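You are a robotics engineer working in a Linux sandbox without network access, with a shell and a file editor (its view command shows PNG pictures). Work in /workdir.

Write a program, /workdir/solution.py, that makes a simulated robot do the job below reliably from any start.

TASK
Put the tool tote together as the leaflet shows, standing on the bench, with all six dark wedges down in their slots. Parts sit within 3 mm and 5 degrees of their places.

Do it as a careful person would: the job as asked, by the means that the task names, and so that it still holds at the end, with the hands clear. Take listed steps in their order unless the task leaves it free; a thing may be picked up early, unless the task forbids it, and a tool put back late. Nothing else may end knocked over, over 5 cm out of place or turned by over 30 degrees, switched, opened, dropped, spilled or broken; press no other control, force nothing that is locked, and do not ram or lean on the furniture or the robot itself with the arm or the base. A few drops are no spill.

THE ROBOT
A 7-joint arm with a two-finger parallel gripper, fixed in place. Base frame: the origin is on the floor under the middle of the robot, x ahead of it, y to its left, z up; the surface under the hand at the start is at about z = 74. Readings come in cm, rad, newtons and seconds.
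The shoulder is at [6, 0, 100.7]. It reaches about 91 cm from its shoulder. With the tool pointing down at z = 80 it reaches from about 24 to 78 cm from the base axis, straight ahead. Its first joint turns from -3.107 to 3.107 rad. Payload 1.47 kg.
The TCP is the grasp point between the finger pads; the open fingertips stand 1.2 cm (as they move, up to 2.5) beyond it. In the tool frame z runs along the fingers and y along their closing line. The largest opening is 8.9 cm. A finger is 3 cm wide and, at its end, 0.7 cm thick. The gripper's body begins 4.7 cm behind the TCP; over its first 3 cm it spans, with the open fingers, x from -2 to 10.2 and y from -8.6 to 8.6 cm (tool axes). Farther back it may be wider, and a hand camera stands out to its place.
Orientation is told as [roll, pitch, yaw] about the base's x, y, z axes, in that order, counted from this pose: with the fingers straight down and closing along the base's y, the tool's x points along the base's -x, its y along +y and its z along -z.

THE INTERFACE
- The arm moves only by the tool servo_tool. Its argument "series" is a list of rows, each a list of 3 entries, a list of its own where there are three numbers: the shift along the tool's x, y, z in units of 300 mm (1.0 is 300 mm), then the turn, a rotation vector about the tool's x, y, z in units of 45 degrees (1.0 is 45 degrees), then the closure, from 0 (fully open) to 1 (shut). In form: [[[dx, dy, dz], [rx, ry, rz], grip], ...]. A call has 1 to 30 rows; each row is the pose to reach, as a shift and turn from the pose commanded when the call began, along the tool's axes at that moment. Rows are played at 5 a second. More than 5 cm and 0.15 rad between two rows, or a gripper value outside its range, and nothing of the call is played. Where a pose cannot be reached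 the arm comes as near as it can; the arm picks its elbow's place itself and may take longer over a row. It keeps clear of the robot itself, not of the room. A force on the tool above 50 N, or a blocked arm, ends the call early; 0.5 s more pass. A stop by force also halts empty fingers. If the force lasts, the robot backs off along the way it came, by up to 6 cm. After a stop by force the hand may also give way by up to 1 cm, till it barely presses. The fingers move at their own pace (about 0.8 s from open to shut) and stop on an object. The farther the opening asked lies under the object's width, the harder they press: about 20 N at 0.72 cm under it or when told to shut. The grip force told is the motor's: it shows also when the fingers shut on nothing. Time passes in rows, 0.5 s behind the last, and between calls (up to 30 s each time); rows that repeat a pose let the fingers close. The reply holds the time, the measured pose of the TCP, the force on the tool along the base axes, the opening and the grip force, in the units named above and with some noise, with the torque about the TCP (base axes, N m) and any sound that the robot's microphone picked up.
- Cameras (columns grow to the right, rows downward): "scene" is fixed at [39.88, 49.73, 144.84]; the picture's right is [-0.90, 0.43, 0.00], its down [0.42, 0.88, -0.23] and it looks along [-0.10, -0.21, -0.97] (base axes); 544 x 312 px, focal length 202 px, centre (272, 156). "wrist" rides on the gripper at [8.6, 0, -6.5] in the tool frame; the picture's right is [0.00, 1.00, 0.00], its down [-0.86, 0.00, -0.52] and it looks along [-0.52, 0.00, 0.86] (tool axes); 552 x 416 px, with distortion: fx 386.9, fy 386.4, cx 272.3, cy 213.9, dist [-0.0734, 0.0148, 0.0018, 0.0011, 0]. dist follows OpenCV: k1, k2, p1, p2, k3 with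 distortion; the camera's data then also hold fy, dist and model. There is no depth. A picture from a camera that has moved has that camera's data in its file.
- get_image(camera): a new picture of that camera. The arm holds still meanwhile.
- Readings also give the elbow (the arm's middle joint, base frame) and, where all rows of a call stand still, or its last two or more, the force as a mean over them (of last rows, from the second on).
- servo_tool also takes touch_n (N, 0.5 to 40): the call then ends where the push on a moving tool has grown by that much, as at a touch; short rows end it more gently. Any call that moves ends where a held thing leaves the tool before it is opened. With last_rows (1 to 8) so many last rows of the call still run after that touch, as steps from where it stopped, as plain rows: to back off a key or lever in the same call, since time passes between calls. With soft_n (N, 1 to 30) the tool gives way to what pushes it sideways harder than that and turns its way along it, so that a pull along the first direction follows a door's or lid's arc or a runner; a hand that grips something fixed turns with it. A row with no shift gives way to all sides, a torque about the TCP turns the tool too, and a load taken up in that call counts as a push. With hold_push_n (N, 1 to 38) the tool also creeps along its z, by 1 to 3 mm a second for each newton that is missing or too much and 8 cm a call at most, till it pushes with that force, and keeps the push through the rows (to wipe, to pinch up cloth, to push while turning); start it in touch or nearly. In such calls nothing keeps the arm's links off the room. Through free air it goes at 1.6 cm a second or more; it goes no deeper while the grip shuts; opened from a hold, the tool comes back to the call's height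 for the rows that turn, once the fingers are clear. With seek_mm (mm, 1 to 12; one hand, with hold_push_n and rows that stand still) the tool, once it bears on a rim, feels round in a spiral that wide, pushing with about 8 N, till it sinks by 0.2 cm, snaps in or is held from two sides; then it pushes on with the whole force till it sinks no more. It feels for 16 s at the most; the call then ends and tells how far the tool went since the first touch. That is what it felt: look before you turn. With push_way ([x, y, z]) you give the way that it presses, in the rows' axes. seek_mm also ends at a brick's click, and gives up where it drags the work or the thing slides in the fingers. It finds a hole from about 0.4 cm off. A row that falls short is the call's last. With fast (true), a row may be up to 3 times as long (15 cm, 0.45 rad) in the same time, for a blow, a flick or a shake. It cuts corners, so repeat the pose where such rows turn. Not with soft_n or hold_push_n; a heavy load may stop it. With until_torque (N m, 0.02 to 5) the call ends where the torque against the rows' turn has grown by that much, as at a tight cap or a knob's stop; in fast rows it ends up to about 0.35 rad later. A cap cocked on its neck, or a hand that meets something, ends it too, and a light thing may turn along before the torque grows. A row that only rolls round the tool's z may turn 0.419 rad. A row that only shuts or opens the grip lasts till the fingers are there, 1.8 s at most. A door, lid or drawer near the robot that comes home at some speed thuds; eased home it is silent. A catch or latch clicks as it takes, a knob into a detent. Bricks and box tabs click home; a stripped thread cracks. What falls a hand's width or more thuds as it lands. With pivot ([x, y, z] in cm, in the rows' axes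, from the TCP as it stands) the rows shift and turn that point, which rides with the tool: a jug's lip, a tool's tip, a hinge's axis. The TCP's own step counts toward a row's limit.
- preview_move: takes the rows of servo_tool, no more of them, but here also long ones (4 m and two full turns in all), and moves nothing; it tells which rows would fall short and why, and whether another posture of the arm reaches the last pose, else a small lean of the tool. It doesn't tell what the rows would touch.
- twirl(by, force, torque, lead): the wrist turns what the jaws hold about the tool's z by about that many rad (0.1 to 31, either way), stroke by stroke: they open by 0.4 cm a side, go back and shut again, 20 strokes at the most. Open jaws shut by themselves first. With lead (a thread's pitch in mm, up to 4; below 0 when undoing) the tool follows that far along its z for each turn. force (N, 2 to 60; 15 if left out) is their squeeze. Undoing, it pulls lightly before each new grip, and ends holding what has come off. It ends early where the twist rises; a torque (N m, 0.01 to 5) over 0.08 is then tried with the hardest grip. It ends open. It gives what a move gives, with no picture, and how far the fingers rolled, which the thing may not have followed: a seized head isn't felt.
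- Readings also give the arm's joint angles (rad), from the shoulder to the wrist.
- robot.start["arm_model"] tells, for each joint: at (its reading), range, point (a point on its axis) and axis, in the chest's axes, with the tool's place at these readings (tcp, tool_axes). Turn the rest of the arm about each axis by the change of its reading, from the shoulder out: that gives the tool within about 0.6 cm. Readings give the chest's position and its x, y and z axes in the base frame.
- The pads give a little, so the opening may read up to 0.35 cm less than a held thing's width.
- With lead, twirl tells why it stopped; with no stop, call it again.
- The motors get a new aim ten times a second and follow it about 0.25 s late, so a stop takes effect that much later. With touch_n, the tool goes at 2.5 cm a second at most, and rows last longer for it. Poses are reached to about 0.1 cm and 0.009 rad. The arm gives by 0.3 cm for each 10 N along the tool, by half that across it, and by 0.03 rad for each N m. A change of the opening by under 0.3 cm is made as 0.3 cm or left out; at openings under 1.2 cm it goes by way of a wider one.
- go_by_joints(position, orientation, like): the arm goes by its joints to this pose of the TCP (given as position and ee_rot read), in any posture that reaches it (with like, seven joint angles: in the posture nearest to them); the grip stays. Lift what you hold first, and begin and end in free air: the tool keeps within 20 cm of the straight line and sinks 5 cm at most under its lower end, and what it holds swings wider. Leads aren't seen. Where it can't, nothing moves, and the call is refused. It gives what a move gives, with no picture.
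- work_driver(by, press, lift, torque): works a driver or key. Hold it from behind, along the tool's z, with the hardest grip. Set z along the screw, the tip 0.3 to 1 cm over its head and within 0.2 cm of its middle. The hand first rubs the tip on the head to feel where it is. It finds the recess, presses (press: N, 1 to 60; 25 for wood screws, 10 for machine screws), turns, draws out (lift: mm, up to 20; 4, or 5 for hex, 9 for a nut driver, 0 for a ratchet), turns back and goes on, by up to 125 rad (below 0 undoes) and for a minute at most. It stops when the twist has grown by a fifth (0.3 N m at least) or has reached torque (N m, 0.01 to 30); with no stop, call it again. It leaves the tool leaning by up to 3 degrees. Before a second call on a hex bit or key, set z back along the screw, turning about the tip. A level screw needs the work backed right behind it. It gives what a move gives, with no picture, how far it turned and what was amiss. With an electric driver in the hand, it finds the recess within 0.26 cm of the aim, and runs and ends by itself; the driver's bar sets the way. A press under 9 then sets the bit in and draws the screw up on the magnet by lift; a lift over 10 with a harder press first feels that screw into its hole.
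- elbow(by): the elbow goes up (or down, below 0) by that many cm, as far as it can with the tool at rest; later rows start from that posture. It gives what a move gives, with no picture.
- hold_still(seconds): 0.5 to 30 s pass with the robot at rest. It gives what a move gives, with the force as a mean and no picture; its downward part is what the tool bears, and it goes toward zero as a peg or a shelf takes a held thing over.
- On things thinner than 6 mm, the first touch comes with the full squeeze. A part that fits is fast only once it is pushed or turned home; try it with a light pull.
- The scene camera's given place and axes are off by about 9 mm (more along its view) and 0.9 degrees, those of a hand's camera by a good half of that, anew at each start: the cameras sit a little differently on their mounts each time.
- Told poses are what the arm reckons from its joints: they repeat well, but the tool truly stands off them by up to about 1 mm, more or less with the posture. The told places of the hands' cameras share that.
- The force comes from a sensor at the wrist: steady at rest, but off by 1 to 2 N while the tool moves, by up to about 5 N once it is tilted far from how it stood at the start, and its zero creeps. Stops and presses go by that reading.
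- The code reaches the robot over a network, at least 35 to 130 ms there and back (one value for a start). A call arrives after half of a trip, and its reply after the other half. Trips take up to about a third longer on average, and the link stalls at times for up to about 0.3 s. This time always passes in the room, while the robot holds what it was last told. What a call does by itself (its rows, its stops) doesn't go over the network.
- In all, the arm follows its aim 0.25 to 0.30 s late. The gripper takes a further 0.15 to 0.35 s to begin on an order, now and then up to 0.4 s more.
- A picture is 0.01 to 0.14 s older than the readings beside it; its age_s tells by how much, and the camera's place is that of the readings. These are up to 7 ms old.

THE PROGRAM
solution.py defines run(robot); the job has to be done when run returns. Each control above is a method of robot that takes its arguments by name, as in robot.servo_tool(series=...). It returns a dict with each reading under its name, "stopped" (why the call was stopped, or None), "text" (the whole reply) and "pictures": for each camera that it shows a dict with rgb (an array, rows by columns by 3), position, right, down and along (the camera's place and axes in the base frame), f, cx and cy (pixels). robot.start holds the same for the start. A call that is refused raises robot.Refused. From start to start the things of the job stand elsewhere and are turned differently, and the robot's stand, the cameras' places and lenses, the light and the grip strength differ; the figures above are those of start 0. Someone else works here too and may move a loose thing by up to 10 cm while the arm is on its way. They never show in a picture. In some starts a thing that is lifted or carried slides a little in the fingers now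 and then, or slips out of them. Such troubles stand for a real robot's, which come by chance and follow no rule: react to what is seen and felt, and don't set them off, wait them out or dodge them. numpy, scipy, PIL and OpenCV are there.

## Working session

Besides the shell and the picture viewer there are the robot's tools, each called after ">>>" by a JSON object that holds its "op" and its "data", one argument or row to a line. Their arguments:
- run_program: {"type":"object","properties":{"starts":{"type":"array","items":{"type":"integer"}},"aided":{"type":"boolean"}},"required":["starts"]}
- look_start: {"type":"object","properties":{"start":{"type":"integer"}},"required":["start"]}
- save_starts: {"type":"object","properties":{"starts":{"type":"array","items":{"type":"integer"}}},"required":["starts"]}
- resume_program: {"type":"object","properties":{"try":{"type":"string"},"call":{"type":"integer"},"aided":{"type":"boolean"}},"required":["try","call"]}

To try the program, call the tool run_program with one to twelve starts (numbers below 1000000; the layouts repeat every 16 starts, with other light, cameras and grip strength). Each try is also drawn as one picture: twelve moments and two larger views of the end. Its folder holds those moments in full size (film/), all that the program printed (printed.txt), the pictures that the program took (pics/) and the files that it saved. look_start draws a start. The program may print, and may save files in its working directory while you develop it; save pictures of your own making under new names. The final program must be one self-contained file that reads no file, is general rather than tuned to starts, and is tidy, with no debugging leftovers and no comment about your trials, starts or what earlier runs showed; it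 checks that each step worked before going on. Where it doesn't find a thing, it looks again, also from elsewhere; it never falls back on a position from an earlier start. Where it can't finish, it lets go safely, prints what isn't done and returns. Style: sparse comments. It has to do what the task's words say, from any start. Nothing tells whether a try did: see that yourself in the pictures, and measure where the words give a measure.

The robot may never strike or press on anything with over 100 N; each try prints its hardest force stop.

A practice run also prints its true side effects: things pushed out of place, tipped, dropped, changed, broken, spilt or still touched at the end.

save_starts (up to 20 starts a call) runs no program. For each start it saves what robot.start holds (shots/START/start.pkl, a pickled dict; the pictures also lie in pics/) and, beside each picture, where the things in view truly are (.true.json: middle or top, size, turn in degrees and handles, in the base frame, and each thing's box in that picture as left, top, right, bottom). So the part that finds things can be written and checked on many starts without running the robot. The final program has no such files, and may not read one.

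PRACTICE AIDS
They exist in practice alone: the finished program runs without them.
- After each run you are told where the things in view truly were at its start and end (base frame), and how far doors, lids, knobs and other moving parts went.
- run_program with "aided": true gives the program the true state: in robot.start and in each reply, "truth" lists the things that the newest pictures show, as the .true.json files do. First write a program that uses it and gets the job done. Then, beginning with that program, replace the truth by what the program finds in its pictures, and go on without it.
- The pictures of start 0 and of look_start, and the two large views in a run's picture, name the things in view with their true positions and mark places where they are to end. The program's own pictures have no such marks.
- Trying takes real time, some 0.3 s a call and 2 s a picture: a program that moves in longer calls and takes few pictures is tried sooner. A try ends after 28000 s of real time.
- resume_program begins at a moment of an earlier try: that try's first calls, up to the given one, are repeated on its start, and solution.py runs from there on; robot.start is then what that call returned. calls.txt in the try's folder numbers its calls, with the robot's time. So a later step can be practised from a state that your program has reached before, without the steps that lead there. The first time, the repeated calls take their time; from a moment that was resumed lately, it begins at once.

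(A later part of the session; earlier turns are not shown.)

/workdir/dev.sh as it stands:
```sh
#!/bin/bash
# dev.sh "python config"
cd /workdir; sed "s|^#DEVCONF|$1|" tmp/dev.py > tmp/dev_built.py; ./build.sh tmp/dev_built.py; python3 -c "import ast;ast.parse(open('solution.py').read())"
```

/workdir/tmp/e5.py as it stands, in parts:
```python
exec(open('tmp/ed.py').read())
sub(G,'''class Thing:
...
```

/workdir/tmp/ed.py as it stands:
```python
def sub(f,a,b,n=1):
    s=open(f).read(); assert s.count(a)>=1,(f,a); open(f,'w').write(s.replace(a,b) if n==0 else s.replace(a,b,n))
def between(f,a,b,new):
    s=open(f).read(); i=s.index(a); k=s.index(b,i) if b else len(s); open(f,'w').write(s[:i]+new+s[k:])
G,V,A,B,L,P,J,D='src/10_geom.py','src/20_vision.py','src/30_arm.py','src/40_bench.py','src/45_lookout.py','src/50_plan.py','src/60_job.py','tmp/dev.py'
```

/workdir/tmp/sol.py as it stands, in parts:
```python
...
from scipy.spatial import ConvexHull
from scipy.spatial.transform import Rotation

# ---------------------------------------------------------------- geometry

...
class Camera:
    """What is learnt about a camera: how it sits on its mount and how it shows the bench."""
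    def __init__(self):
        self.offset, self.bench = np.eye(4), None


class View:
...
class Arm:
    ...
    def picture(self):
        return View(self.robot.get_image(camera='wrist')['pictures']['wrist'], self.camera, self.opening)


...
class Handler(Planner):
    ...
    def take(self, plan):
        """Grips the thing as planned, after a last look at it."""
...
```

```bash
cd /workdir; sed -n 1,100p src/30_arm.py; cat src/45_lookout.py
```

```text
# ---------------------------------------------------------------- arm

DOWN = pose(np.diag([-1.0, 1.0, -1.0]))
FULL = 8.88
LOWEST, HIGHEST = np.array([[-1.5, -1.3, -1, 0.5, -1.7, 0.2, -2.65], [2.0, 1.5, 1, 3.08, 1.7, 2.7, 2.65]])


class Trouble(Exception):
    """A step went otherwise than planned."""


class Arm:
    def __init__(self, robot):
        self.robot, self.reply, self.camera = robot, robot.start, Camera()
        model = robot.start['arm_model']
        chest = pose(np.transpose(robot.start['chest axes']), robot.start['chest position'])
        self.zero, self.pivots = np.array(model['at']), carry(chest, model['point'])
        self.axes = unit(np.array(model['axis']) @ chest[:3, :3].T)
        self.twists = [pose(np.cross(np.eye(3), axis), np.cross(pivot, axis)) * np.c_[[1, 1, 1, 0]]
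                       for pivot, axis in zip(self.pivots, self.axes)]
        self.home = chest @ pose(np.transpose(model['tool_axes']), model['tcp'])
        self.shoulder = self.pivots[1]
        self.T, self.asked = self.measured, FULL

    @property
    def measured(self):
        return pose(Rotation.from_euler('xyz', self.reply['ee_rot']).as_matrix(), self.reply['position']) @ DOWN

    @property
    def opening(self):
        return self.reply['opening']

    @property
    def joints(self):
        return np.array(self.reply['joint angles'])

    def forward(self, q):
        """Tool poses, and the joints' pivots and axes, for rows of joint angles."""
        T, pivots, axes = np.tile(np.eye(4), (len(q), 1, 1)), [], []
        for pivot, axis, K, angle in zip(self.pivots, self.axes, self.twists, (q - self.zero).T[..., None, None]):
            pivots.append(T[:, :3, :3] @ pivot + T[:, :3, 3])
            axes.append(T[:, :3, :3] @ axis)
            T = T @ (np.eye(4) + np.sin(angle) * K + (1 - np.cos(angle)) * (K @ K))
        return T @ self.home, np.stack(pivots, 1), np.stack(axes, 1)

    def solve(self, goals):
        """Joint angles with the elbow up for a stack of tool poses, and which of these are within reach."""
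        goals = np.reshape(goals, (-1, 4, 4))
        azimuth = heading((goals[:, :3, 3] - 25 * goals[:, :3, 2] - self.shoulder).T)
        q = np.tile([0, 0.3, 0, 1.5, 0, 1.3, 0], (len(goals), 1))
        q[:, 0], q[:, 6] = azimuth, wrap(azimuth - heading(goals[:, :3, 0].T))
        used = [0, 1, 3, 4, 5, 6]
        for _ in range(12):
            T, pivots, axes = self.forward(q)
            error = np.c_[goals[:, :3, 3] - T[:, :3, 3], 15 * np.cross(T[:, :3, :3], goals[:, :3, :3], axis=1).sum(2)]
            reached = norm(error) < 0.03
            if reached.all():
                break
            J = np.dstack([np.cross(axes, T[:, None, :3, 3] - pivots), 30 * axes])[:, used]
            change = np.linalg.solve(J @ J.transpose(0, 2, 1) + 0.5 * np.eye(6), J @ error[..., None])[..., 0]
            q[:, used] += change / np.maximum(1, np.abs(change).max(1) / 0.6)[:, None]
            q = np.clip(q, LOWEST, HIGHEST)
        return q, reached & (norm((pivots[:, 5] - self.shoulder)[:, :2]) > 15)

    def links(self, q):
        """Points in the forearm and the wrist for rows of joint angles."""
        pivots = self.forward(q)[1]
        return np.stack([pivots[:, 3], (pivots[:, 3] + pivots[:, 5]) / 2, pivots[:, 5], pivots[:, 6]], 1)

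    def swing(self, A, B):
        """How far the hand has to turn between two poses, as its camera cannot pass on the robot's side."""
        bearings = heading((np.array([A, B])[:, :3, 3] - self.shoulder).T)
        return abs(np.subtract(*(bearings - wrap(bearings - heading(np.c_[A[:, 0], B[:, 0]])))))

    def between(self, qa, qb):
        ends = self.forward(np.array([qa, qb]))[0]
        sweep = np.abs(qb - qa)
        n = int(max(norm(ends[0, :3, 3] - ends[1, :3, 3]) / 1.8, (sweep[0] + sweep[4:].sum()) / 0.1)) + 2
        return list(self.forward(np.linspace(qa, qb, n))[0])

    def follow(self, poses, opening=None, **options):
        """Plays the poses as rows. Tells whether the last was reached with no stop."""
        if opening is not None:
            self.asked = opening
        poses = [T for A, B in zip([self.T, *poses], poses) for T in line(A, B, 4.5, 0.13)]
        for first in range(0, len(poses), 25):
            part = poses[first:first + 25]
            rows = [[(D[:3, 3] / 30).tolist(), (rotvec(D) / (np.pi / 4)).tolist(), 1 - self.asked / FULL]
                    for D in inv(self.T) @ np.array(part)]
            self.reply = self.robot.servo_tool(series=rows, **options)
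            self.T = part[-1]
            if self.reply['stopped'] or 'out of reach' in self.reply['text']:
                self.T = self.measured
                return False
        return True

    def move(self, goal, step=1.0, **options):
        return self.follow(line(self.T, goal, step, min(0.1, step / 12)), **options)


# ---------------------------------------------------------------- finding things

STOCK = {BOTTOM: 1, LEAFLET: 1, END: 2, SIDE: 2, STAND: 1, HANDLE: 1, DIVIDER: 2, WEDGE: 6}
# Spots to look at (ahead of the bottom and to its left), with the view's azimuth and slant.
FIRST_TOUR = [(12, -12, -0.8, 0.8), (12, -36, -1.0, 0.55), (-2, -40, -1.9, 0.1), (-10, -26, -2.4, 0.32),
              (0, 0, -1.9, 0.55), (-8, 0, 3.1, 0.1), (0, 0, 1.9, 0.55), (-12, 28, 2.4, 0.32), (0, 34, 1.6, 0.1),
              (10, 28, 1.0, 0.55), (10, 10, 0.8, 0.8)]
SECOND_TOUR = [(-22, 30, 2.4, 0.55), (-24, -5, 3.1, 0.32), (-14, -45, -1.9, 0.55), (5, -52, -1.2, 0.55)]
THIRD_TOUR = [(24, -30, -0.6, 0.55), (22, 0, 0.4, 0.32), (20, 25, 0.8, 0.55), (-5, 42, 1.6, 0.55), (0, 0, 2.4, 0.1)]

AT_REST = np.array([0.1, 0.1, 0.005, 0.0003, 0.0003, 0.02])
AS_A_WHOLE = np.array([0.3, 0.3, 0.03, 0.0007, 0.0007, 0.03])
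IN_PLAY = np.array([0.02, 0.02, 0.002, 0.0002, 0.001, 0.003])
IN_HOLES = np.array([0.3, 0.001, 0.001, 0.0001, 0.0001, 0.0001])
GUIDED = np.array([0.008, 0.008, 0.1, 0.0003, 0.0003, 0.002])
IN_HAND = np.array([0.05, 0.02, 0.03, 0.003, 0.005, 0.003])
JUST_TAKEN = np.array([0.05, 0.02, 0.001, 0.003, 0.0001, 0.003])
SAGGED = np.array([0.001, 0.02, 1.5, 0.003, 0.0001, 0.003])
SWUNG = np.array([0.001, 0.02, 0.001, 0.003, 0.4, 0.003])
KNOCKED = np.array([1.5, 0.02, 1.5, 0.003, 0.4, 0.003])
PAD_RADIUS = 2.1  # how far out the pads' friction acts against a turn


def levelled(T, z):
    return shift(*T[:2, 3], z) @ spin(heading(T[:3, 0]) * Z)


def between_pads(hold, before):
    """The new hold, freed of those changes that the pads do not allow."""
    off = hold @ inv(before)
    return shift(off[:3, 3] * [1, 0, 1]) @ spin(rotvec(off) * Y) @ before


def best_of(fits):
    return max(fits, key=lambda fit: fit.merit)


class Lookout(Bench):
    """Finds the things on the bench and keeps track of them."""
    tote_seen = held_seen = False

    def rough_bottom(self):
        view = View(self.arm.robot.get_image(camera='scene')['pictures']['scene'], Camera())
        grid = floor_grid((15, -60), (90, 80), 0.7)
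        uv, framed = view.project(at_height(grid, self.level))
        near = np.abs(norm(grid - self.arm.shoulder[:2]) - 54) < 26
        view.camera.bench = bench_colour(sample(view.colour, uv)[framed & near])
        evidence = evidence_for(BOTTOM, [view], [], grid, self.level)
        T = template_peaks(BOTTOM, BOTTOM.rests[0], evidence, grid, near, 1)[0][1]
        return self.facing(shift(0, 0, self.level) @ T)

    def facing(self, T):
        """The bottom's pose, turned so that x points away from the robot."""
        away = T[:2, 1] @ (T[:3, 3] - self.arm.shoulder)[:2] > 0
        return T @ spin((QUARTER if away else -QUARTER) * Z)

    def tour(self, frame, stops):
        return [view for u, v, azimuth, slant in stops
                for view in self.view(carry(frame, [u, v, 0]), 42, heading(frame[:, 0]) + azimuth, slant)]

    def find_bottom(self, frame, views):
        grid = carry(frame, at_height(floor_grid((-15, -30), (15, 30), 1.0), 0))
        colours = [sample(view.colour, uv)[framed] for view in views for uv, framed in [view.project(grid)]]
        self.arm.camera.bench = bench_colour(np.concatenate(colours))
        for fit in search(BOTTOM, views, [], frame[:3, 3], 35, BOTTOM.rests):
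            bottom = Thing(BOTTOM, fit.T)
            self.arm.camera.offset = np.eye(4)
            rise = calibrate(self.arm.camera, [bottom], views, WIDE)
            if Fit([bottom], views, [], spans=(2, 2)).score > 0.55:
                self.level += rise
                return bottom
        self.arm.camera.offset = np.eye(4)

    def hunt(self, shape, views, find):
        """The pose of one more thing of this shape among the fits that find(views) gives, or None.

        Doubtful finds get a closer look.
        """
        fits = []
        for k in range(4):
            fits = find(views) + [Fit([Thing(shape, fit.T)], views, [t for t in self.things if not t.lost], spans=NEAR)
                                  for fit in fits]
            top = max((fit.score for fit in fits), default=0)
            if top < (0.35 if k < 3 else 0.55 - 0.06 * self.unrest):
                return None
            fit = best_of(fit for fit in fits if fit.score > top - 0.08)
            if k == 3 or (fit.score > 0.72 and fit.count > 8 * shape.radius + 40):
                return fit.T
            middle, fits = carry(fit.T, shape.middle), [fit]
            views += self.view(middle, 22 if shape is WEDGE else 36,
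                               heading(middle - self.arm.shoulder) + (1.6, -1.6, 0)[k], 0.2)

    def take_stock(self, frame, views, any_way_up):
        spot = carry(frame, (0, -5, 0))
        for shape, number in STOCK.items():
            rests = shape.rests if any_way_up else shape.rests[:1]
            while len(self.of(shape)) < number:
                T = leaflet_pose(views, frame) if shape is LEAFLET else self.hunt(
                    shape, views, lambda views: search(shape, views, self.things, spot, 62, rests))
                if T is None:
                    break
                self.things.append(Thing(shape, T))
        return len(self.things) == sum(STOCK.values())

    def survey(self):
        arm, bottom, views = self.arm, None, []
        self.floor = 27
        arm.move(shift(0, 0, max(0, self.level + 33 - arm.T[2, 3])) @ arm.T, 2)
        for _ in range(3):
            frame = self.rough_bottom()
            outward = unit((frame[:3, 3] - arm.shoulder) * [1, 1, 0])
            arm.by_joints(shift(*(arm.shoulder + 42 * outward)[:2], self.level + 35)
                          @ spin((heading(outward) - 0.9) * Z) @ DOWN)
            self.set_outline(carry(frame, box(-14, 14, -30, 28, 0, 0)), frame[:, 0])
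            views += self.tour(frame, FIRST_TOUR)
            bottom = self.find_bottom(frame, views)
            if bottom:
                break
        else:
            raise Trouble('the bottom is not to be seen')
        self.bottom, self.things = bottom, [bottom]
        frame = self.facing(bottom.T)
        for later, stops in enumerate(([], SECOND_TOUR, THIRD_TOUR)):
            views += self.tour(frame, stops)
            if self.take_stock(frame, views, later == 2):
                break
        parts = [thing for thing in self.things if thing.shape is not LEAFLET]
        self.level += calibrate(arm.camera, parts, views, (4, 3, 2, 2))
        self.set_outline(self.corners(), frame[:, 0])
        self.floor = 0

    def corners(self):
        return np.concatenate([thing.corners for thing in self.things])

    def find_missing(self):
        frame, self.floor = self.facing(self.bottom.T), 18
        views = self.tour(frame, THIRD_TOUR + SECOND_TOUR[::-1] + FIRST_TOUR)
        self.take_stock(frame, views, False) or self.take_stock(frame, views, True)
        self.widen_fence(self.corners())
        self.floor = 0

    def tote(self):
        return [thing for thing in self.things if thing.seat or thing is self.bottom]

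    def move_tote(self, move):
        for thing in self.tote():
            thing.T = rigid(move @ thing.T)

    def refit(self, things, views, close, far):
        """Fits things near where they were, and farther off if they are not seen there."""
        fit = Fit(things, views, self.things, close, spans=NEAR)
        if fit.score < 0.65 and fit.count > 8:
            wide = Fit(things, views, self.things, far, spans=WIDE)
            if wide.score > max(fit.score + 0.12, 0.5) and wide.total > 1.1 * fit.total:
                return wide
        return fit

    def pads_frame(self, tool):
        """The middle of the pads' patch on the held thing, with y across the pads and z upward between them."""
        pad, closing = carry(tool, PAD), tool[:3, 1]
        depths = self.held.shape.distance(carry(inv(self.held.T), pad))
        up = unit(Z - closing[2] * closing)
        return pose(np.c_[np.cross(closing, up), closing, up], pad[depths <= max(0, depths.min())].mean(0))

    def track_held(self, view, just_taken=False):
        """Follows the held thing. Its weight may draw it down between the pads, and swing it if it is held off centre.

        A board is seen edge on, which tells little of its pitch: so it is taken to move in this way only.
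        """
        thing, others = self.held, [other for other in self.things if other is not self.held]
        thing.T = view.tool @ self.first_hold
        pads = self.pads_frame(view.tool)
        lever = carry(inv(pads), thing.middle)[0]
        bite = carry(inv(pads), thing.corners)[:, 2].max() - carry(inv(pads) @ view.tool, PAD)[:, 2].min()
        swings = abs(lever) > 0.4
        pivot = pads @ shift(-PAD_RADIUS ** 2 / lever * X) if swings else pads

        def fitted(spread, about, spans, move=np.eye(4)):
            return Fit([Thing(thing.shape, about @ move @ inv(about) @ thing.T)], [view], others, spread, about, spans)

        def slid(sag, spans):
            move = spin(sag / carry(inv(pivot), thing.middle)[0] * Y) if swings else shift(-sag * Z)
            return fitted(np.maximum(SWUNG if swings else SAGGED, 0 if edge_on else IN_HAND), pivot, spans, move)

        edge_on = thing.shape in (SIDE, DIVIDER) and self.width < 2
        if edge_on:
            fit = first = fitted(JUST_TAKEN, pads, NEAR) if just_taken else slid(0, NEAR)
        else:
            fit = first = fitted(IN_HAND, pads, NEAR)
        if fit.score < 0.85 and not just_taken:
            sunk = [slid(sag, WIDE[3:]) for sag in np.arange(0, min(bite, 3.6) + abs(lever) / 2, 0.45)]
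            fit = best_of([fit] + [other for other in sunk if other.score > 0.5 and other.merit > 1.2 * fit.merit
                                   and carry(other.T, thing.shape.middle)[2] < thing.middle[2] - 0.1])
        unforced = fit
        if fit.score < (0.55 if thing.shape is not WEDGE else 0 if fit is first else 0.75):
            knocked = [fitted(KNOCKED, pads, WIDE[2:], shift(-sag * Z) @ spin(turn * Y))
                       for sag in np.arange(0, min(bite, 3.6), 1.2) for turn in (0, -0.25, 0.25)]
            fit = best_of([fit] + [other for other in knocked if other.score > 0.66 and other.merit > 1.3 * fit.merit])
        if thing.shape is HANDLE or (thing.shape is SIDE and (fit is not unforced or fit.score < 0.5)):
            fit = lengthwise(thing, fit, [view], others)
        self.held_seen = fit.score > 0.3 - 0.1 * self.unrest or fit.count < 60 or thing.shape is WEDGE
        if fit.score > 0.35:
            self.hold = inv(view.tool) @ fit.T
            if just_taken or fit is not first or thing.shape.apart(fit.T, thing.T) > 0.25:
                self.first_hold = between_pads(self.hold, self.first_hold)
        thing.T = view.tool @ self.hold

    def lean_ends(self, angle):
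        for end in self.tote():
            if end.shape is END:
                upright = levelled(end.T, self.bottom.T[2, 3])
                end.T = spin_about(upright[:3, 3], angle * self.bottom.T[:3, 1]) @ upright

    def track_tote(self, views):
        """Follows the tote as a whole, then each part in its play. The bar can make the ends lean."""
        bottom, fits = self.bottom, {}
        self.move_tote(levelled(bottom.T, self.level) @ inv(bottom.T))
        for lean in (0, 0.022, -0.022, 0.045, -0.045) if len(self.tote()) > 10 else (0,):
            self.lean_ends(lean)
            fits[lean] = self.refit(self.tote(), views, AS_A_WHOLE, ON_BENCH)
            if fits[0].score > 0.75 or fits[0].count < 50:
                break
        lean = max(fits, key=lambda lean: fits[lean].merit)
        fit = fits[lean]
        self.lean_ends(lean)
        self.tote_seen = fit.count > 50 and fit.score > 0.45
        if self.tote_seen:
            self.move_tote(fit.move)
            for thing in self.tote():
                fit = Fit([thing], views, self.things, IN_PLAY, thing.T, (4, 3, 2, 2))
                if fit.count > 25 and fit.score > 0.5:
                    thing.T = fit.T
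        elif fit.count > 55 and fit.score < (0.35 if fit.count > 150 else 0.15):
            bottom.lost = True

    def review(self, views):
        """Brings all that the pictures show up to date."""
        self.track_tote(views)
        for thing in self.things:
            if thing not in [self.held, *self.tote()] and thing.shape is not LEAFLET and not thing.lost:
                at_rest = abs(thing.corners[:, 2].min() - self.level) < 0.5 and any(
                    np.abs((rest @ twin)[2, :3] - thing.T[2, :3]).max() < 0.02
                    for rest in thing.shape.rests for twin in thing.shape.twins)
                fit = self.refit([thing], views, *((AT_REST, ON_BENCH) if at_rest else (ANYHOW / 5, ANYHOW)))
                if thing.shape is HANDLE:
                    fit = lengthwise(thing, fit, views, self.things)
                if fit.count > 15 and fit.score > 0.6:
                    thing.T = fit.T
                elif fit.count > 25 + 3 * thing.shape.radius and fit.score < 0.3:
                    thing.lost = True

    def look(self, just_taken=False):
        view = self.arm.picture()
        if self.held:
            self.track_held(view, just_taken)
        self.review([view])
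        return view

    def look_at(self, thing):
        """A look from close by. A thing that does not fit it well is to be sought anew, unless it just has been."""
        fit = Fit([thing], [self.look()], self.things, IN_PLAY, spans=(2, 2))
        thing.lost |= fit.count > 25 and fit.score < (0.72 if thing.shape is SIDE else 0.55) and not thing.sought

    def tote_candidates(self, spot, radius, views):
        """Fits of the tote as far as it is built, standing within radius of a spot."""
        bottom, tote = self.bottom, self.tote()
        others = [other for other in self.things if other not in tote and not other.lost]
        body = Solid(np.concatenate([carry(inv(bottom.T) @ part.T, part.shape.blocks) for part in tote]))
        body.twins = BOTTOM.twins[:1]
        grid = floor_grid(spot[:2] - radius - 20, spot[:2] + radius + 20, 0.5)
        shapes = {part.shape for part in tote} - {SIDE, HANDLE}
        woods = [evidence_for(shape, views, others, grid, self.level) for shape in shapes]
        peaks = template_peaks(body, np.eye(4), lambda z: np.minimum(1, sum(wood(z) for wood in woods)), grid,
                               norm(grid - spot[:2]) < radius, 4)
        moves = [max((shift(self.level * Z) @ T @ twin @ inv(bottom.T) for twin in BOTTOM.twins), key=np.trace)
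                 for _, T in peaks]
        return [Fit([Thing(part.shape, move @ part.T) for part in tote], views, others, spans=WIDE[:4] + WIDE)
                for move in moves]

    def candidates(self, shape, guesses, spot, radius, views):
        """Fits of the shape at some guessed poses, on the bench round a spot, and failing these, anywhere near it."""
        if shape is BOTTOM:
            return self.tote_candidates(spot, radius, views)
        others = [other for other in self.things if not other.lost]

        def fitted(poses, spans=WIDE):
            fits = (Fit([Thing(shape, T)], views, others, ANYHOW, shift(carry(T, shape.middle)), spans) for T in poses)
            return [fit for fit in fits if fit.count > 20 and carry(fit.T, shape.hull)[:, 2].min() > self.level - 0.3
                    and all(overlap(shape, fit.T, other) < 0.25 for other in others)]

        fits = search(shape, views, others, spot, radius, shape.rests) + fitted(guesses)
        if radius < 30 and all(fit.score < 0.75 for fit in fits):
            poses = tumbled_poses(shape, views, others, spot, min(radius, 18))
            flips = [spin_about(shape.middle, np.pi * axis) for axis in (X, Y, Z) if len(shape.twins) < 4]
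            fits += fitted(poses + [T @ flip for T in poses[:1] for flip in flips])
        for _ in range(3):  # in the shade colours mislead, so doubtful fits are also sought by their edges alone
            best = sorted(fits, key=lambda fit: -fit.score)[:3]
            if best and 0.35 < best[0].score < 0.65:
                fits += fitted([fit.T @ shift(self.dice.normal(0, 0.3, 3))
                                @ spin_about(shape.middle, self.dice.normal(0, 0.5 / shape.radius, 3))
                                for fit in best * 4], NEAR)
        return fits

    def find_tote_from_above(self):
        """With something in the hand, only a look from higher up is to be had."""
        self.rise(self.arm.T[2, 3] + 12)
        view = self.look()
        if not self.tote_seen:
            fit = best_of(self.tote_candidates(self.bottom.middle, 15, [view]))
            if fit.score > 0.55 and fit.count > 80:
                self.move_tote(fit.T @ inv(self.bottom.T))

    def find_again(self, thing, guesses):
        """Looks for a lost thing in ever wider circles. Returns the pictures."""
        spot, views = np.r_[thing.middle[:2], self.level], []
        azimuth, frame = heading(spot - self.arm.shoulder), self.facing(self.bottom.T)
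        guesses, self.floor = [T for T in [thing.T, *guesses] if norm(T[:3, 3] - spot) < 30], 18
        try:
            for radius, turns in ((15, (1.5, -1.5, 0)), (28, (2.4, -2.4, 0.7)), (70, ())):
                for turn in turns:
                    views += self.view(spot + 2 * Z, 34 if radius < 20 else 44, azimuth + turn, 0.45)
                if not turns:
                    views += self.tour(frame, FIRST_TOUR + SECOND_TOUR)
                find = functools.partial(self.candidates, thing.shape, guesses, spot, radius)
                T = self.hunt(thing.shape, views, find)
                if T is not None:
                    break
            else:
                raise Trouble(f'a {thing.shape.name} is not to be seen')
        finally:
            self.floor = 0
        if thing is self.bottom:
            self.move_tote(T @ inv(thing.T))
        else:
            thing.T = T
        thing.lost, thing.sought = False, True
        self.widen_fence(thing.corners)
        return views
```

```bash
cd /workdir; export OMP_NUM_THREADS=1; cat > tmp/e1.py <<'EOF'
exec(open('tmp/ed.py').read())
sub(G, "from scipy.spatial.transform import Rotation\n", "from scipy.spatial.transform import Rotation\nfrom scipy.special import ndtr\n")
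sub(V, """        self.offset, self.bench = np.eye(4), None

""", """        self.offset, self.bench, self.grey = np.eye(4), None, None

    def develop(self, take):
        \"\"\"A picture from take(). If it is nearly black, it is made up of many.\"\"\"
        picture = take()
        if np.percentile(picture['rgb'], 95) > 15:
            return picture
        frames = np.float32([picture['rgb']] + [take()['rgb'] for _ in range(23)])
        mean, levels, grain = frames.mean(0), np.linspace(-2, 60, 600), np.percentile(frames.std(0), 70)
        cut_at_black = grain * (levels * ndtr(levels) + np.exp(-0.5 * levels ** 2) / np.sqrt(2 * np.pi))
        light = np.interp(cv2.GaussianBlur(mean, (0, 0), 0.7), cut_at_black, grain * levels).clip(0)
        self.grey = self.grey or max(0.1, np.median(light[..., 1]))
        return {**picture, 'rgb': np.minimum(255, 140 * (light / self.grey + 0.02) ** (1 / 2.3))}

""")
sub(A, """        return View(self.robot.get_image(camera='wrist')['pictures']['wrist'], self.camera, self.opening)
""", """        return self.view_of('wrist', self.camera, self.opening)

    def view_of(self, name, camera, opening=None):
        return View(camera.develop(lambda: self.robot.get_image(camera=name)['pictures'][name]), camera, opening)
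""")
sub(L, "view = View(self.arm.robot.get_image(camera='scene')['pictures']['scene'], Camera())", "view = self.arm.view_of('scene', Camera())")
EOF
python3 tmp/e1.py; ./dev.sh "MAX_TROUBLE=14"; awk 'length>120' src/[1-9]*.py
cat > tmp/t32.py <<'EOF'
exec(open('tmp/sol.py').read())
import glob
fs=sorted(glob.glob('runs/039_start274/pics/*wrist.png'))[-47:]
it=iter(fs); c=Camera()
p=c.develop(lambda:{'rgb':cv2.imread(next(it))[...,::-1]})
print(c.grey,p['rgb'].dtype,np.percentile(p['rgb'],[5,50,95]))
cv2.imwrite('tmp/v.png',p['rgb'][...,::-1].astype(np.uint8))
import random
fs=glob.glob('runs/03[01]_start*/pics/*.png'); random.seed(1); random.shuffle(fs)
v=sorted((np.percentile(cv2.imread(f),95),f) for f in fs[:900] if 'start274' not in f or 'scene' in f)
print(v[:3])
print(max(np.percentile(cv2.imread(f),95) for f in glob.glob('runs/031_start274/pics/*wrist.png')))
EOF
python3 tmp/t32.py
```

```text
2.1651609747876317 float64 [ 25.55320771 133.80109501 187.24573178]
[(np.float64(141.0), 'runs/030_start258/pics/905_wrist.png'), (np.float64(142.0), 'runs/030_start260/pics/137_wrist.png'), (np.float64(143.0), 'runs/030_start258/pics/064_wrist.png')]
6.0
```

View /workdir/tmp/v.png

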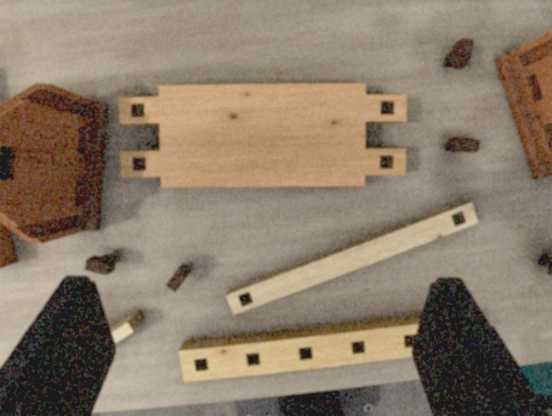

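```bash
cd /workdir; rm -rf tmp/src_040; cp -r src tmp/src_040
```

```text
(no output)
```

>>> {"op": "run_program", "data": {
  "starts": [280,281,282,283,284,285,286,287,288,289,290,291]
}}

```text
start 280: the program ran to its end; ended at 1715 s after 921 calls; force stops 0; side effects: none; picture: runs/040_start280/film.png
truly, at the start (base frame, cm): tote bottom middle [51.7, 41.2, 76.0], turned 110.0 degrees; tote end middle [36.0, 53.1, 82.2], turned -47.0 degrees; tote end middle [72.7, 21.8, 82.2], turned 135.0 degrees; grooved side middle [33.9, 59.7, 76.7], turned 50.0 degrees; grooved side middle [72.3, 13.2, 76.7], turned 43.0 degrees; tote divider middle [28.3, 61.6, 76.0], turned -154.0 degrees; tote divider middle [70.6, 0.0, 76.0], turned -88.0 degrees; handle bar middle [46.4, 24.8, 74.8], turned -50.0 degrees; tusk wedge middle [55.1, 9.4, 76.1], turned -169.0 degrees; tusk wedge middle [61.8, 12.3, 76.1], turned -22.0 degrees; tusk wedge middle [30.8, 41.4, 76.1], turned -43.0 degrees; tusk wedge middle [60.4, 19.1, 76.1], turned -146.0 degrees; tusk wedge middle [57.4, 4.0, 76.1], turned -135.0 degrees; tusk wedge middle [74.0, 8.1, 76.1], turned 73.0 degrees; key stand middle [39.7, 22.8, 75.4], turned -45.0 degrees
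truly, at the end (base frame, cm): tote bottom middle [51.3, 41.5, 76.0], turned 125.0 degrees; tote end middle [45.1, 50.3, 82.2], turned -55.0 degrees; grooved side middle [55.8, 44.8, 79.3], turned 125.0 degrees; grooved side middle [46.6, 38.3, 79.3], turned -55.0 degrees; tote divider middle [49.3, 44.4, 80.0], turned -144.0 degrees; tote divider middle [53.3, 38.8, 80.0], turned -144.0 degrees; handle bar middle [51.3, 41.5, 88.2], turned -55.0 degrees; tusk wedge middle [46.5, 52.9, 77.9], turned -55.0 degrees; tusk wedge middle [42.2, 49.8, 77.9], turned -55.0 degrees; tusk wedge middle [44.3, 51.4, 88.9], turned -55.0 degrees; leaflet middle [77.5, 49.4, 87.3], turned -40.0 degrees; key stand middle [39.7, 22.8, 75.4], turned -45.0 degrees
Trying again: no grip on the handle bar.
Trying again: the wedge slipped out.
Trying again: things have moved.
Trying again: the wedge slipped out.
The tote is assembled.
seated 13 cpu 218

start 281: the program ran to its end; ended at 1595 s after 835 calls; force stops 0; side effects: none; picture: runs/040_start281/film.png
truly, at the start (base frame, cm): tote bottom middle [53.1, -9.2, 76.0], turned 117.0 degrees; tote end middle [51.0, 15.3, 82.2], turned -89.0 degrees; tote end middle [51.0, -30.4, 82.2], turned 108.0 degrees; grooved side middle [38.1, 23.0, 76.7], turned -4.0 degrees; grooved side middle [54.0, -39.4, 76.7], turned -1.0 degrees; tote divider middle [47.5, 9.4, 76.0], turned 14.0 degrees; tote divider middle [50.8, -43.9, 76.0], turned 16.0 degrees; handle bar middle [38.6, -20.0, 74.8], turned -91.0 degrees; tusk wedge middle [32.8, 15.0, 76.1], turned -46.0 degrees; tusk wedge middle [39.1, 9.6, 76.1], turned 137.0 degrees; tusk wedge middle [28.5, -35.9, 76.1], turned 124.0 degrees; tusk wedge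 middle [34.1, -18.4, 76.1], turned -144.0 degrees; tusk wedge middle [34.3, 10.5, 76.1], turned 82.0 degrees; tusk wedge middle [35.5, -44.8, 76.1], turned -35.0 degrees; key stand middle [29.2, -7.0, 75.4], turned -90.0 degrees
truly, at the end (base frame, cm): tote bottom middle [52.7, -9.2, 76.0], turned 106.0 degrees; tote end middle [49.7, 1.2, 82.2], turned -74.0 degrees; tote end middle [55.7, -19.6, 82.2], turned 106.0 degrees; grooved side middle [47.2, -10.6, 79.3], turned -74.0 degrees; grooved side middle [58.1, -7.4, 79.3], turned 106.0 degrees; tote divider middle [51.7, -5.7, 80.0], turned 16.0 degrees; tote divider middle [53.7, -12.3, 80.0], turned 16.0 degrees; handle bar middle [52.7, -9.2, 88.2], turned 106.0 degrees; tusk wedge middle [49.3, 2.5, 88.9], turned 106.0 degrees; tusk wedge middle [53.6, -21.5, 77.9], turned 106.0 degrees; tusk wedge middle [58.6, -20.1, 77.9], turned 106.0 degrees; tusk wedge middle [56.1, -20.8, 88.9], turned -75.0 degrees; leaflet middle [77.9, -10.4, 87.3], turned -91.0 degrees; key stand middle [29.2, -7.0, 75.4], turned -90.0 degrees
Trying again: things have moved.
Trying again: things have moved.
The tote is assembled.
seated 13 cpu 207

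start 282: the program ran to its end; ended at 1413 s after 784 calls; force stops 0; side effects: none; picture: runs/040_start282/film.png
truly, at the start (base frame, cm): tote bottom middle [39.9, 39.6, 76.0], turned -37.0 degrees; tote end middle [27.4, 57.5, 82.2], turned -15.0 degrees; tote end middle [59.8, 31.9, 82.2], turned 143.0 degrees; grooved side middle [28.2, 71.8, 76.7], turned 33.0 degrees; grooved side middle [57.4, 16.5, 76.7], turned 34.0 degrees; tote divider middle [13.6, 60.6, 76.0], turned -28.0 degrees; tote divider middle [83.4, 26.7, 76.0], turned 77.0 degrees; handle bar middle [29.5, 35.5, 74.8], turned -45.0 degrees; tusk wedge middle [37.9, 61.5, 76.1], turned 36.0 degrees; tusk wedge middle [9.5, 50.1, 76.1], turned 171.0 degrees; tusk wedge middle [41.0, 11.7, 76.1], turned 127.0 degrees; tusk wedge middle [54.3, 42.1, 76.1], turned -14.0 degrees; tusk wedge middle [38.7, 15.5, 76.1], turned -136.0 degrees; tusk wedge middle [9.1, 44.3, 76.1], turned 109.0 degrees; key stand middle [25.6, 29.9, 75.4], turned -45.0 degrees
truly, at the end (base frame, cm): tote bottom middle [40.1, 40.1, 76.0], turned -38.0 degrees; tote end middle [31.6, 46.9, 82.2], turned -38.0 degrees; tote end middle [48.6, 33.4, 82.2], turned 142.0 degrees; grooved side middle [43.5, 44.7, 79.3], turned 142.0 degrees; grooved side middle [36.5, 35.9, 79.3], turned -38.0 degrees; tote divider middle [37.3, 42.3, 80.0], turned 52.0 degrees; tote divider middle [42.6, 38.1, 80.0], turned -128.0 degrees; handle bar middle [40.1, 40.1, 88.2], turned 142.0 degrees; tusk wedge middle [32.2, 49.7, 77.9], turned -38.0 degrees; tusk wedge middle [30.6, 47.7, 88.9], turned 142.0 degrees; tusk wedge middle [29.0, 45.7, 77.9], turned -38.0 degrees; key stand middle [25.6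, 29.9, 75.4], turned -45.0 degrees; leaflet middle [59.7, 62.0, 87.3], turned -40.0 degrees
The tote is assembled.
seated 13 cpu 156

start 283: the program ran to its end; ended at 1520 s after 799 calls; force stops 0; side effects: none; picture: runs/040_start283/film.png
truly, at the start (base frame, cm): tote bottom middle [41.5, 33.1, 76.0], turned -48.0 degrees; tote end middle [32.5, 58.5, 82.2], turned -51.0 degrees; tote end middle [58.9, 22.2, 82.2], turned 121.0 degrees; grooved side middle [27.2, 61.8, 76.7], turned 44.0 degrees; grooved side middle [66.1, 15.3, 76.7], turned 56.0 degrees; tote divider middle [16.8, 41.3, 76.0], turned 2.0 degrees; tote divider middle [79.0, 8.4, 76.0], turned 115.0 degrees; handle bar middle [34.3, 24.9, 74.8], turned -43.0 degrees; tusk wedge middle [25.8, 16.3, 76.1], turned 106.0 degrees; tusk wedge middle [45.9, 49.2, 76.1], turned 161.0 degrees; tusk wedge middle [47.8, 12.0, 76.1], turned 39.0 degrees; tusk wedge middle [42.2, 45.1, 76.1], turned -154.0 degrees; tusk wedge middle [50.9, 7.7, 76.1], turned -90.0 degrees; tusk wedge middle [21.8, 20.3, 76.1], turned 82.0 degrees; key stand middle [29.1, 19.2, 75.4], turned -45.0 degrees
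truly, at the end (base frame, cm): tote bottom middle [41.5, 33.1, 76.0], turned -48.0 degrees; tote end middle [34.3, 41.1, 82.2], turned -48.0 degrees; tote end middle [48.8, 25.0, 82.2], turned 132.0 degrees; grooved side middle [37.4, 29.3, 79.3], turned -48.0 degrees; grooved side middle [45.7, 36.8, 79.3], turned 132.0 degrees; tote divider middle [39.3, 35.6, 80.0], turned 42.0 degrees; tote divider middle [43.8, 30.6, 80.0], turned -138.0 degrees; handle bar middle [41.6, 33.1, 88.2], turned 132.0 degrees; tusk wedge middle [33.4, 42.0, 88.9], turned -48.0 degrees; tusk wedge middle [35.3, 43.8, 77.9], turned 132.0 degrees; tusk wedge middle [31.5, 40.3, 77.9], turned -48.0 degrees; key stand middle [29.1, 19.2, 75.4], turned -45.0 degrees; leaflet middle [60.9, 58.4, 87.3], turned -46.0 degrees
The tote is assembled.
seated 13 cpu 172

start 284: the program ran to its end; ended at 1402 s after 738 calls; force stops 0; side effects: none; picture: runs/040_start284/film.png
truly, at the start (base frame, cm): tote bottom middle [44.9, 37.1, 76.0], turned 123.0 degrees; tote end middle [25.6, 51.9, 82.2], turned -51.0 degrees; tote end middle [55.5, 13.3, 82.2], turned 125.0 degrees; grooved side middle [21.8, 54.9, 76.7], turned 45.0 degrees; grooved side middle [64.1, 10.9, 76.7], turned 43.0 degrees; tote divider middle [21.8, 64.0, 76.0], turned -135.0 degrees; tote divider middle [74.2, 2.4, 76.0], turned 180.0 degrees; handle bar middle [34.0, 30.9, 74.8], turned -52.0 degrees; tusk wedge middle [14.4, 38.6, 76.1], turned -133.0 degrees; tusk wedge middle [24.0, 17.5, 76.1], turned 175.0 degrees; tusk wedge middle [44.4, 15.3, 76.1], turned 126.0 degrees; tusk wedge middle [45.0, 1.4, 76.1], turned 143.0 degrees; tusk wedge middle [66.3, 19.5, 76.1], turned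 -77.0 degrees; tusk wedge middle [51.0, 0.6, 76.1], turned -144.0 degrees; key stand middle [29.1, 19.2, 75.4], turned -45.0 degrees
truly, at the end (base frame, cm): tote bottom middle [44.7, 36.9, 76.0], turned 125.0 degrees; tote end middle [38.5, 45.8, 82.2], turned -54.0 degrees; grooved side middle [49.2, 40.3, 79.2], turned 125.0 degrees; grooved side middle [40.1, 33.7, 79.3], turned -55.0 degrees; tote divider middle [42.7, 39.8, 80.0], turned -144.0 degrees; tote divider middle [46.5, 34.2, 80.0], turned -144.0 degrees; handle bar middle [44.6, 36.9, 88.2], turned -55.0 degrees; tusk wedge middle [37.7, 46.9, 88.9], turned 124.0 degrees; leaflet middle [55.6, 58.5, 87.3], turned -37.0 degrees; key stand middle [29.1, 19.2, 75.4], turned -45.0 degrees
Trying again: the side has slid in the fingers.
Trying again: things have moved.
The tote is assembled.
seated 13 cpu 197

start 285: the program ran to its end; ended at 1577 s after 860 calls; force stops 0; side effects: none; picture: runs/040_start285/film.png
truly, at the start (base frame, cm): tote bottom middle [47.1, 32.6, 76.0], turned 134.0 degrees; tote end middle [32.1, 47.3, 82.2], turned -56.0 degrees; tote end middle [62.6, 21.7, 82.2], turned 123.0 degrees; grooved side middle [21.8, 59.8, 76.7], turned 64.0 degrees; grooved side middle [70.0, 18.3, 76.7], turned 42.0 degrees; tote divider middle [15.8, 40.7, 76.0], turned 134.0 degrees; tote divider middle [79.4, 11.5, 76.0], turned -8.0 degrees; handle bar middle [34.1, 24.2, 74.8], turned -45.0 degrees; tusk wedge middle [47.5, 10.7, 76.1], turned -26.0 degrees; tusk wedge middle [56.4, 11.4, 76.1], turned -75.0 degrees; tusk wedge middle [57.0, 35.0, 76.1], turned -83.0 degrees; tusk wedge middle [41.3, 26.5, 76.1], turned 30.0 degrees; tusk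 wedge middle [30.6, 35.5, 76.1], turned 113.0 degrees; key stand middle [29.1, 19.2, 75.4], turned -45.0 degrees; leaflet middle [57.5, 55.9, 87.3], turned -48.0 degrees
truly, at the end (base frame, cm): tote bottom middle [46.8, 32.4, 76.0], turned 133.0 degrees; tote end middle [39.4, 40.2, 82.2], turned -46.0 degrees; grooved side middle [42.7, 28.5, 79.3], turned -47.0 degrees; grooved side middle [50.9, 36.2, 79.3], turned 133.0 degrees; tote divider middle [44.5, 34.9, 80.0], turned -137.0 degrees; tote divider middle [49.2, 30.0, 80.0], turned -137.0 degrees; handle bar middle [46.8, 32.4, 88.2], turned -47.0 degrees; tusk wedge middle [38.5, 41.2, 88.9], turned 134.0 degrees; leaflet middle [57.5, 55.9, 87.3], turned -48.0 degrees; key stand middle [29.1, 19.2, 75.4], turned -45.0 degrees
Trying again: the divider has slid in the fingers.
The tote is assembled.
seated 13 cpu 191

start 286: the program ran to its end; ended at 1589 s after 845 calls; force stops 0; side effects: none; picture: runs/040_start286/film.png
truly, at the start (base frame, cm): tote bottom middle [46.8, 26.7, 76.0], turned 136.0 degrees; tote end middle [38.6, 53.4, 82.2], turned -39.0 degrees; tote end middle [61.6, 11.8, 82.2], turned 126.0 degrees; grooved side middle [30.0, 54.0, 76.7], turned 51.0 degrees; grooved side middle [68.1, 7.3, 76.7], turned 30.0 degrees; tote divider middle [14.8, 42.5, 76.0], turned 100.0 degrees; tote divider middle [51.7, 6.8, 76.0], turned 137.0 degrees; handle bar middle [56.3, 34.6, 74.8], turned 133.0 degrees; tusk wedge middle [44.1, 9.3, 76.1], turned 178.0 degrees; tusk wedge middle [29.3, 39.6, 76.1], turned -73.0 degrees; tusk wedge middle [33.6, 25.7, 76.1], turned -41.0 degrees; tusk wedge middle [17.8, 27.2, 76.1], turned -49.0 degrees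; tusk wedge middle [36.3, 19.3, 76.1], turned 169.0 degrees; tusk wedge middle [43.8, 16.8, 76.1], turned 41.0 degrees; key stand middle [32.7, 15.7, 75.4], turned -45.0 degrees
truly, at the end (base frame, cm): tote bottom middle [46.9, 26.5, 76.0], turned 136.0 degrees; tote end middle [39.1, 34.0, 82.2], turned -44.0 degrees; tote end middle [54.7, 18.9, 82.2], turned 136.0 degrees; grooved side middle [50.9, 30.4, 79.3], turned 136.0 degrees; grooved side middle [43.1, 22.3, 79.3], turned -44.0 degrees; tote divider middle [44.6, 28.7, 80.0], turned 46.0 degrees; tote divider middle [49.5, 24.0, 80.0], turned -134.0 degrees; handle bar middle [46.9, 26.5, 88.2], turned 136.0 degrees; tusk wedge middle [39.9, 36.8, 77.9], turned 136.0 degrees; tusk wedge middle [36.4, 33.0, 77.9], turned -44.0 degrees; tusk wedge middle [38.2, 34.9, 88.9], turned -44.0 degrees; leaflet middle [69.9, 41.1, 87.3], turned -46.0 degrees; key stand middle [32.7, 15.7, 75.4], turned -45.0 degrees
Trying again: the fingers met something.
Trying again: the fingers met something.
The tote is assembled.
seated 13 cpu 207

start 287: the program ran to its end; ended at 1526 s after 818 calls; force stops 0; side effects: none; picture: runs/040_start287/film.png
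truly, at the start (base frame, cm): tote bottom middle [46.8, 38.0, 76.0], turned -43.0 degrees; tote end middle [32.9, 63.9, 82.2], turned -41.0 degrees; tote end middle [57.7, 23.8, 82.2], turned 136.0 degrees; grooved side middle [21.6, 59.4, 76.7], turned 46.0 degrees; grooved side middle [56.6, 12.3, 76.7], turned 59.0 degrees; tote divider middle [34.6, 78.3, 76.0], turned 177.0 degrees; tote divider middle [80.2, 24.8, 76.0], turned 65.0 degrees; handle bar middle [33.3, 33.8, 74.8], turned -47.0 degrees; tusk wedge middle [12.5, 36.4, 76.1], turned 162.0 degrees; tusk wedge middle [9.6, 52.5, 76.1], turned 51.0 degrees; tusk wedge middle [24.4, 56.6, 76.1], turned 16.0 degrees; tusk wedge middle [37.8, 54.0, 76.1], turned 4.0 degrees; tusk wedge middle [16.7, 44.3, 76.1], turned -128.0 degrees; tusk wedge middle [69.0, 9.0, 76.1], turned -97.0 degrees
truly, at the end (base frame, cm): tote bottom middle [46.2, 38.3, 76.0], turned -42.0 degrees; tote end middle [38.2, 45.6, 82.2], turned -42.0 degrees; tote end middle [54.2, 31.1, 82.2], turned 138.0 degrees; grooved side middle [49.9, 42.5, 79.3], turned 138.0 degrees; grooved side middle [42.3, 34.2, 79.3], turned -42.0 degrees; tote divider middle [43.6, 40.7, 80.0], turned -132.0 degrees; tote divider middle [48.7, 36.1, 80.0], turned 48.0 degrees; handle bar middle [46.2, 38.3, 88.2], turned -42.0 degrees; tusk wedge middle [39.0, 48.4, 77.9], turned 138.0 degrees; tusk wedge middle [55.2, 30.2, 88.9], turned 138.0 degrees; tusk wedge middle [37.2, 46.4, 88.9], turned -42.0 degrees; leaflet middle [65.2, 53.3, 87.3], turned -47.0 degrees; key stand middle [29.1, 26.3, 75.4], turned -45.0 degrees
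Trying again: the fingers met something.
The tote is assembled.
seated 13 cpu 180

start 288: the program ran to its end; ended at 1356 s after 760 calls; force stops 0; side effects: none; picture: runs/040_start288/film.png
truly, at the start (base frame, cm): tote bottom middle [51.6, 35.4, 76.0], turned -54.0 degrees; tote end middle [37.3, 60.6, 82.2], turned -43.0 degrees; tote end middle [72.5, 29.3, 82.2], turned 135.0 degrees; grooved side middle [30.4, 65.2, 76.7], turned 42.0 degrees; grooved side middle [68.6, 17.5, 76.7], turned 48.0 degrees; tote divider middle [53.5, 48.0, 76.0], turned 138.0 degrees; tote divider middle [74.7, 8.4, 76.0], turned -147.0 degrees; handle bar middle [42.4, 28.4, 74.8], turned -50.0 degrees; tusk wedge middle [40.2, 53.1, 76.1], turned -76.0 degrees; tusk wedge middle [23.3, 46.3, 76.1], turned 10.0 degrees; tusk wedge middle [25.9, 43.2, 76.1], turned -35.0 degrees; tusk wedge middle [54.0, 15.2, 76.1], turned 167.0 degrees; tusk wedge middle [30.5, 46.4, 76.1], turned -154.0 degrees; tusk wedge middle [57.3, 9.5, 76.1], turned 5.0 degrees; key stand middle [36.2, 26.3, 75.4], turned -45.0 degrees
truly, at the end (base frame, cm): tote bottom middle [51.5, 35.3, 76.0], turned -54.0 degrees; tote end middle [45.1, 44.0, 82.2], turned -54.0 degrees; tote end middle [57.9, 26.6, 82.2], turned 126.0 degrees; grooved side middle [47.0, 32.0, 79.3], turned -54.0 degrees; grooved side middle [56.0, 38.6, 79.3], turned 126.0 degrees; tote divider middle [49.5, 38.1, 80.0], turned 36.0 degrees; tote divider middle [53.6, 32.6, 80.0], turned -144.0 degrees; handle bar middle [51.5, 35.3, 88.2], turned -54.0 degrees; tusk wedge middle [46.4, 46.6, 77.9], turned -54.0 degrees; tusk wedge middle [58.7, 25.6, 88.9], turned -54.0 degrees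; tusk wedge middle [42.3, 43.6, 77.9], turned -54.0 degrees; tusk wedge middle [44.3, 45.1, 88.9], turned 126.0 degrees; leaflet middle [64.6, 62.5, 87.3], turned -51.0 degrees; key stand middle [36.2, 26.3, 75.4], turned -45.0 degrees
The tote is assembled.
seated 13 cpu 167

start 289: the program ran to its end; ended at 1626 s after 841 calls; force stops 0; side effects: none; picture: runs/040_start289/film.png
truly, at the start (base frame, cm): tote bottom middle [55.5, 32.8, 76.0], turned -56.0 degrees; tote end middle [44.4, 55.4, 82.2], turned -46.0 degrees; tote end middle [78.9, 22.1, 82.2], turned 137.0 degrees; grooved side middle [38.9, 56.9, 76.7], turned 41.0 degrees; grooved side middle [76.1, 8.9, 76.7], turned 42.0 degrees; tote divider middle [32.5, 57.8, 76.0], turned 39.0 degrees; tote divider middle [85.7, 5.3, 76.0], turned 48.0 degrees; handle bar middle [72.9, 23.8, 74.8], turned -136.0 degrees; tusk wedge middle [66.1, 46.4, 76.1], turned 43.0 degrees; tusk wedge middle [33.5, 42.6, 76.1], turned -71.0 degrees; tusk wedge middle [53.1, 50.2, 76.1], turned 44.0 degrees; tusk wedge middle [29.6, 33.5, 76.1], turned -119.0 degrees; tusk wedge middle [67.6, 12.7, 76.1], turned 130.0 degrees; tusk wedge middle [65.6, 38.5, 76.1], turned -12.0 degrees; key stand middle [46.8, 22.8, 75.4], turned -45.0 degrees
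truly, at the end (base frame, cm): tote bottom middle [55.4, 32.6, 76.0], turned -57.0 degrees; tote end middle [49.5, 41.5, 82.2], turned -57.0 degrees; tote end middle [61.3, 23.6, 82.2], turned 123.0 degrees; grooved side middle [60.0, 35.7, 79.3], turned 123.0 degrees; grooved side middle [50.6, 29.5, 79.3], turned -57.0 degrees; tote divider middle [53.5, 35.5, 80.0], turned 33.0 degrees; tote divider middle [57.2, 29.8, 80.0], turned -147.0 degrees; handle bar middle [55.4, 32.6, 88.2], turned 123.0 degrees; tusk wedge middle [50.9, 44.2, 77.9], turned -57.0 degrees; tusk wedge middle [46.5, 41.3, 77.9], turned -57.0 degrees; tusk wedge middle [48.7, 42.6, 88.9], turned -57.0 degrees; key stand middle [46.8, 22.8, 75.4], turned -45.0 degrees; leaflet middle [76.5, 57.7, 87.3], turned -48.0 degrees
Trying again: things have moved.
The tote is assembled.
seated 13 cpu 237

start 290: the program ran to its end; ended at 1673 s after 877 calls; force stops 0; side effects: none; picture: runs/040_start290/film.png
truly, at the start (base frame, cm): tote bottom middle [45.6, 49.3, 76.0], turned 129.0 degrees; tote end middle [31.6, 62.6, 82.2], turned -58.0 degrees; tote end middle [65.7, 28.5, 82.2], turned 149.0 degrees; grooved side middle [24.5, 71.0, 76.7], turned 46.0 degrees; grooved side middle [72.3, 22.2, 76.7], turned 60.0 degrees; tote divider middle [17.0, 49.8, 76.0], turned 161.0 degrees; tote divider middle [78.3, 4.9, 76.0], turned -125.0 degrees; handle bar middle [41.5, 34.1, 74.8], turned -31.0 degrees; tusk wedge middle [25.3, 64.6, 76.1], turned 127.0 degrees; tusk wedge middle [57.5, 33.2, 76.1], turned -151.0 degrees; tusk wedge middle [25.0, 54.5, 76.1], turned 25.0 degrees; tusk wedge middle [64.2, 39.0, 76.1], turned -61.0 degrees; tusk wedge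 middle [54.6, 16.5, 76.1], turned -71.0 degrees
truly, at the end (base frame, cm): tote bottom middle [45.9, 49.1, 76.0], turned 140.0 degrees; tote end middle [37.6, 56.0, 82.2], turned -40.0 degrees; tote end middle [54.1, 42.0, 82.2], turned 140.0 degrees; grooved side middle [42.3, 44.7, 79.3], turned -40.0 degrees; grooved side middle [49.6, 53.2, 79.3], turned 140.0 degrees; tote divider middle [43.3, 51.1, 80.0], turned -130.0 degrees; tote divider middle [48.6, 46.7, 80.0], turned 50.0 degrees; handle bar middle [45.9, 49.0, 88.2], turned -40.0 degrees; tusk wedge middle [36.6, 56.8, 88.9], turned 140.0 degrees; tusk wedge middle [38.3, 58.9, 77.9], turned 140.0 degrees; tusk wedge middle [34.9, 54.9, 77.9], turned -40.0 degrees; tusk wedge middle [55.1, 41.2, 88.9], turned -41.0 degrees; leaflet middle [70.5, 60.1, 87.3], turned -51.0 degrees; key stand middle [32.7, 29.9, 75.4], turned -45.0 degrees
Trying again: things have moved.
Trying again: the divider slipped out.
The tote is assembled.
seated 13 cpu 222

start 291: the program ran to its end; ended at 1593 s after 897 calls; force stops 0; side effects: none; picture: runs/040_start291/film.png
truly, at the start (base frame, cm): tote bottom middle [51.1, 37.4, 76.0], turned 141.0 degrees; tote end middle [33.2, 58.0, 82.2], turned -35.0 degrees; tote end middle [67.0, 22.7, 82.2], turned 121.0 degrees; grooved side middle [24.2, 63.6, 76.7], turned 40.0 degrees; grooved side middle [75.0, 18.4, 76.7], turned 62.0 degrees; tote divider middle [9.9, 45.3, 76.0], turned 137.0 degrees; tote divider middle [47.0, 27.3, 76.0], turned -42.0 degrees; handle bar middle [37.8, 25.2, 74.8], turned -46.0 degrees; tusk wedge middle [39.3, 51.6, 76.1], turned 106.0 degrees; tusk wedge middle [54.1, 12.5, 76.1], turned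 -50.0 degrees; tusk wedge middle [29.6, 40.3, 76.1], turned -92.0 degrees; tusk wedge middle [36.4, 48.2, 76.1], turned 16.0 degrees; tusk wedge middle [31.0, 45.6, 76.1], turned 69.0 degrees; tusk wedge middle [47.2, 8.9, 76.1], turned -70.0 degrees; key stand middle [32.7, 22.8, 75.4], turned -45.0 degrees
truly, at the end (base frame, cm): tote bottom middle [51.2, 37.4, 76.0], turned 140.0 degrees; tote end middle [42.9, 44.4, 82.2], turned -39.0 degrees; tote end middle [59.5, 30.5, 82.2], turned 140.0 degrees; grooved side middle [47.6, 33.1, 79.3], turned -40.0 degrees; grooved side middle [54.9, 41.7, 79.3], turned 140.0 degrees; tote divider middle [48.6, 39.5, 80.0], turned 50.0 degrees; tote divider middle [53.9, 35.2, 80.0], turned -130.0 degrees; handle bar middle [51.2, 37.5, 88.2], turned -40.0 degrees; tusk wedge middle [43.5, 47.2, 77.9], turned -39.0 degrees; tusk wedge middle [41.9, 45.2, 88.9], turned 141.0 degrees; leaflet middle [62.9, 55.1, 87.3], turned -44.0 degrees; key stand middle [32.7, 22.8, 75.4], turned -45.0 degrees
The tote is assembled.
seated 13 cpu 200
```

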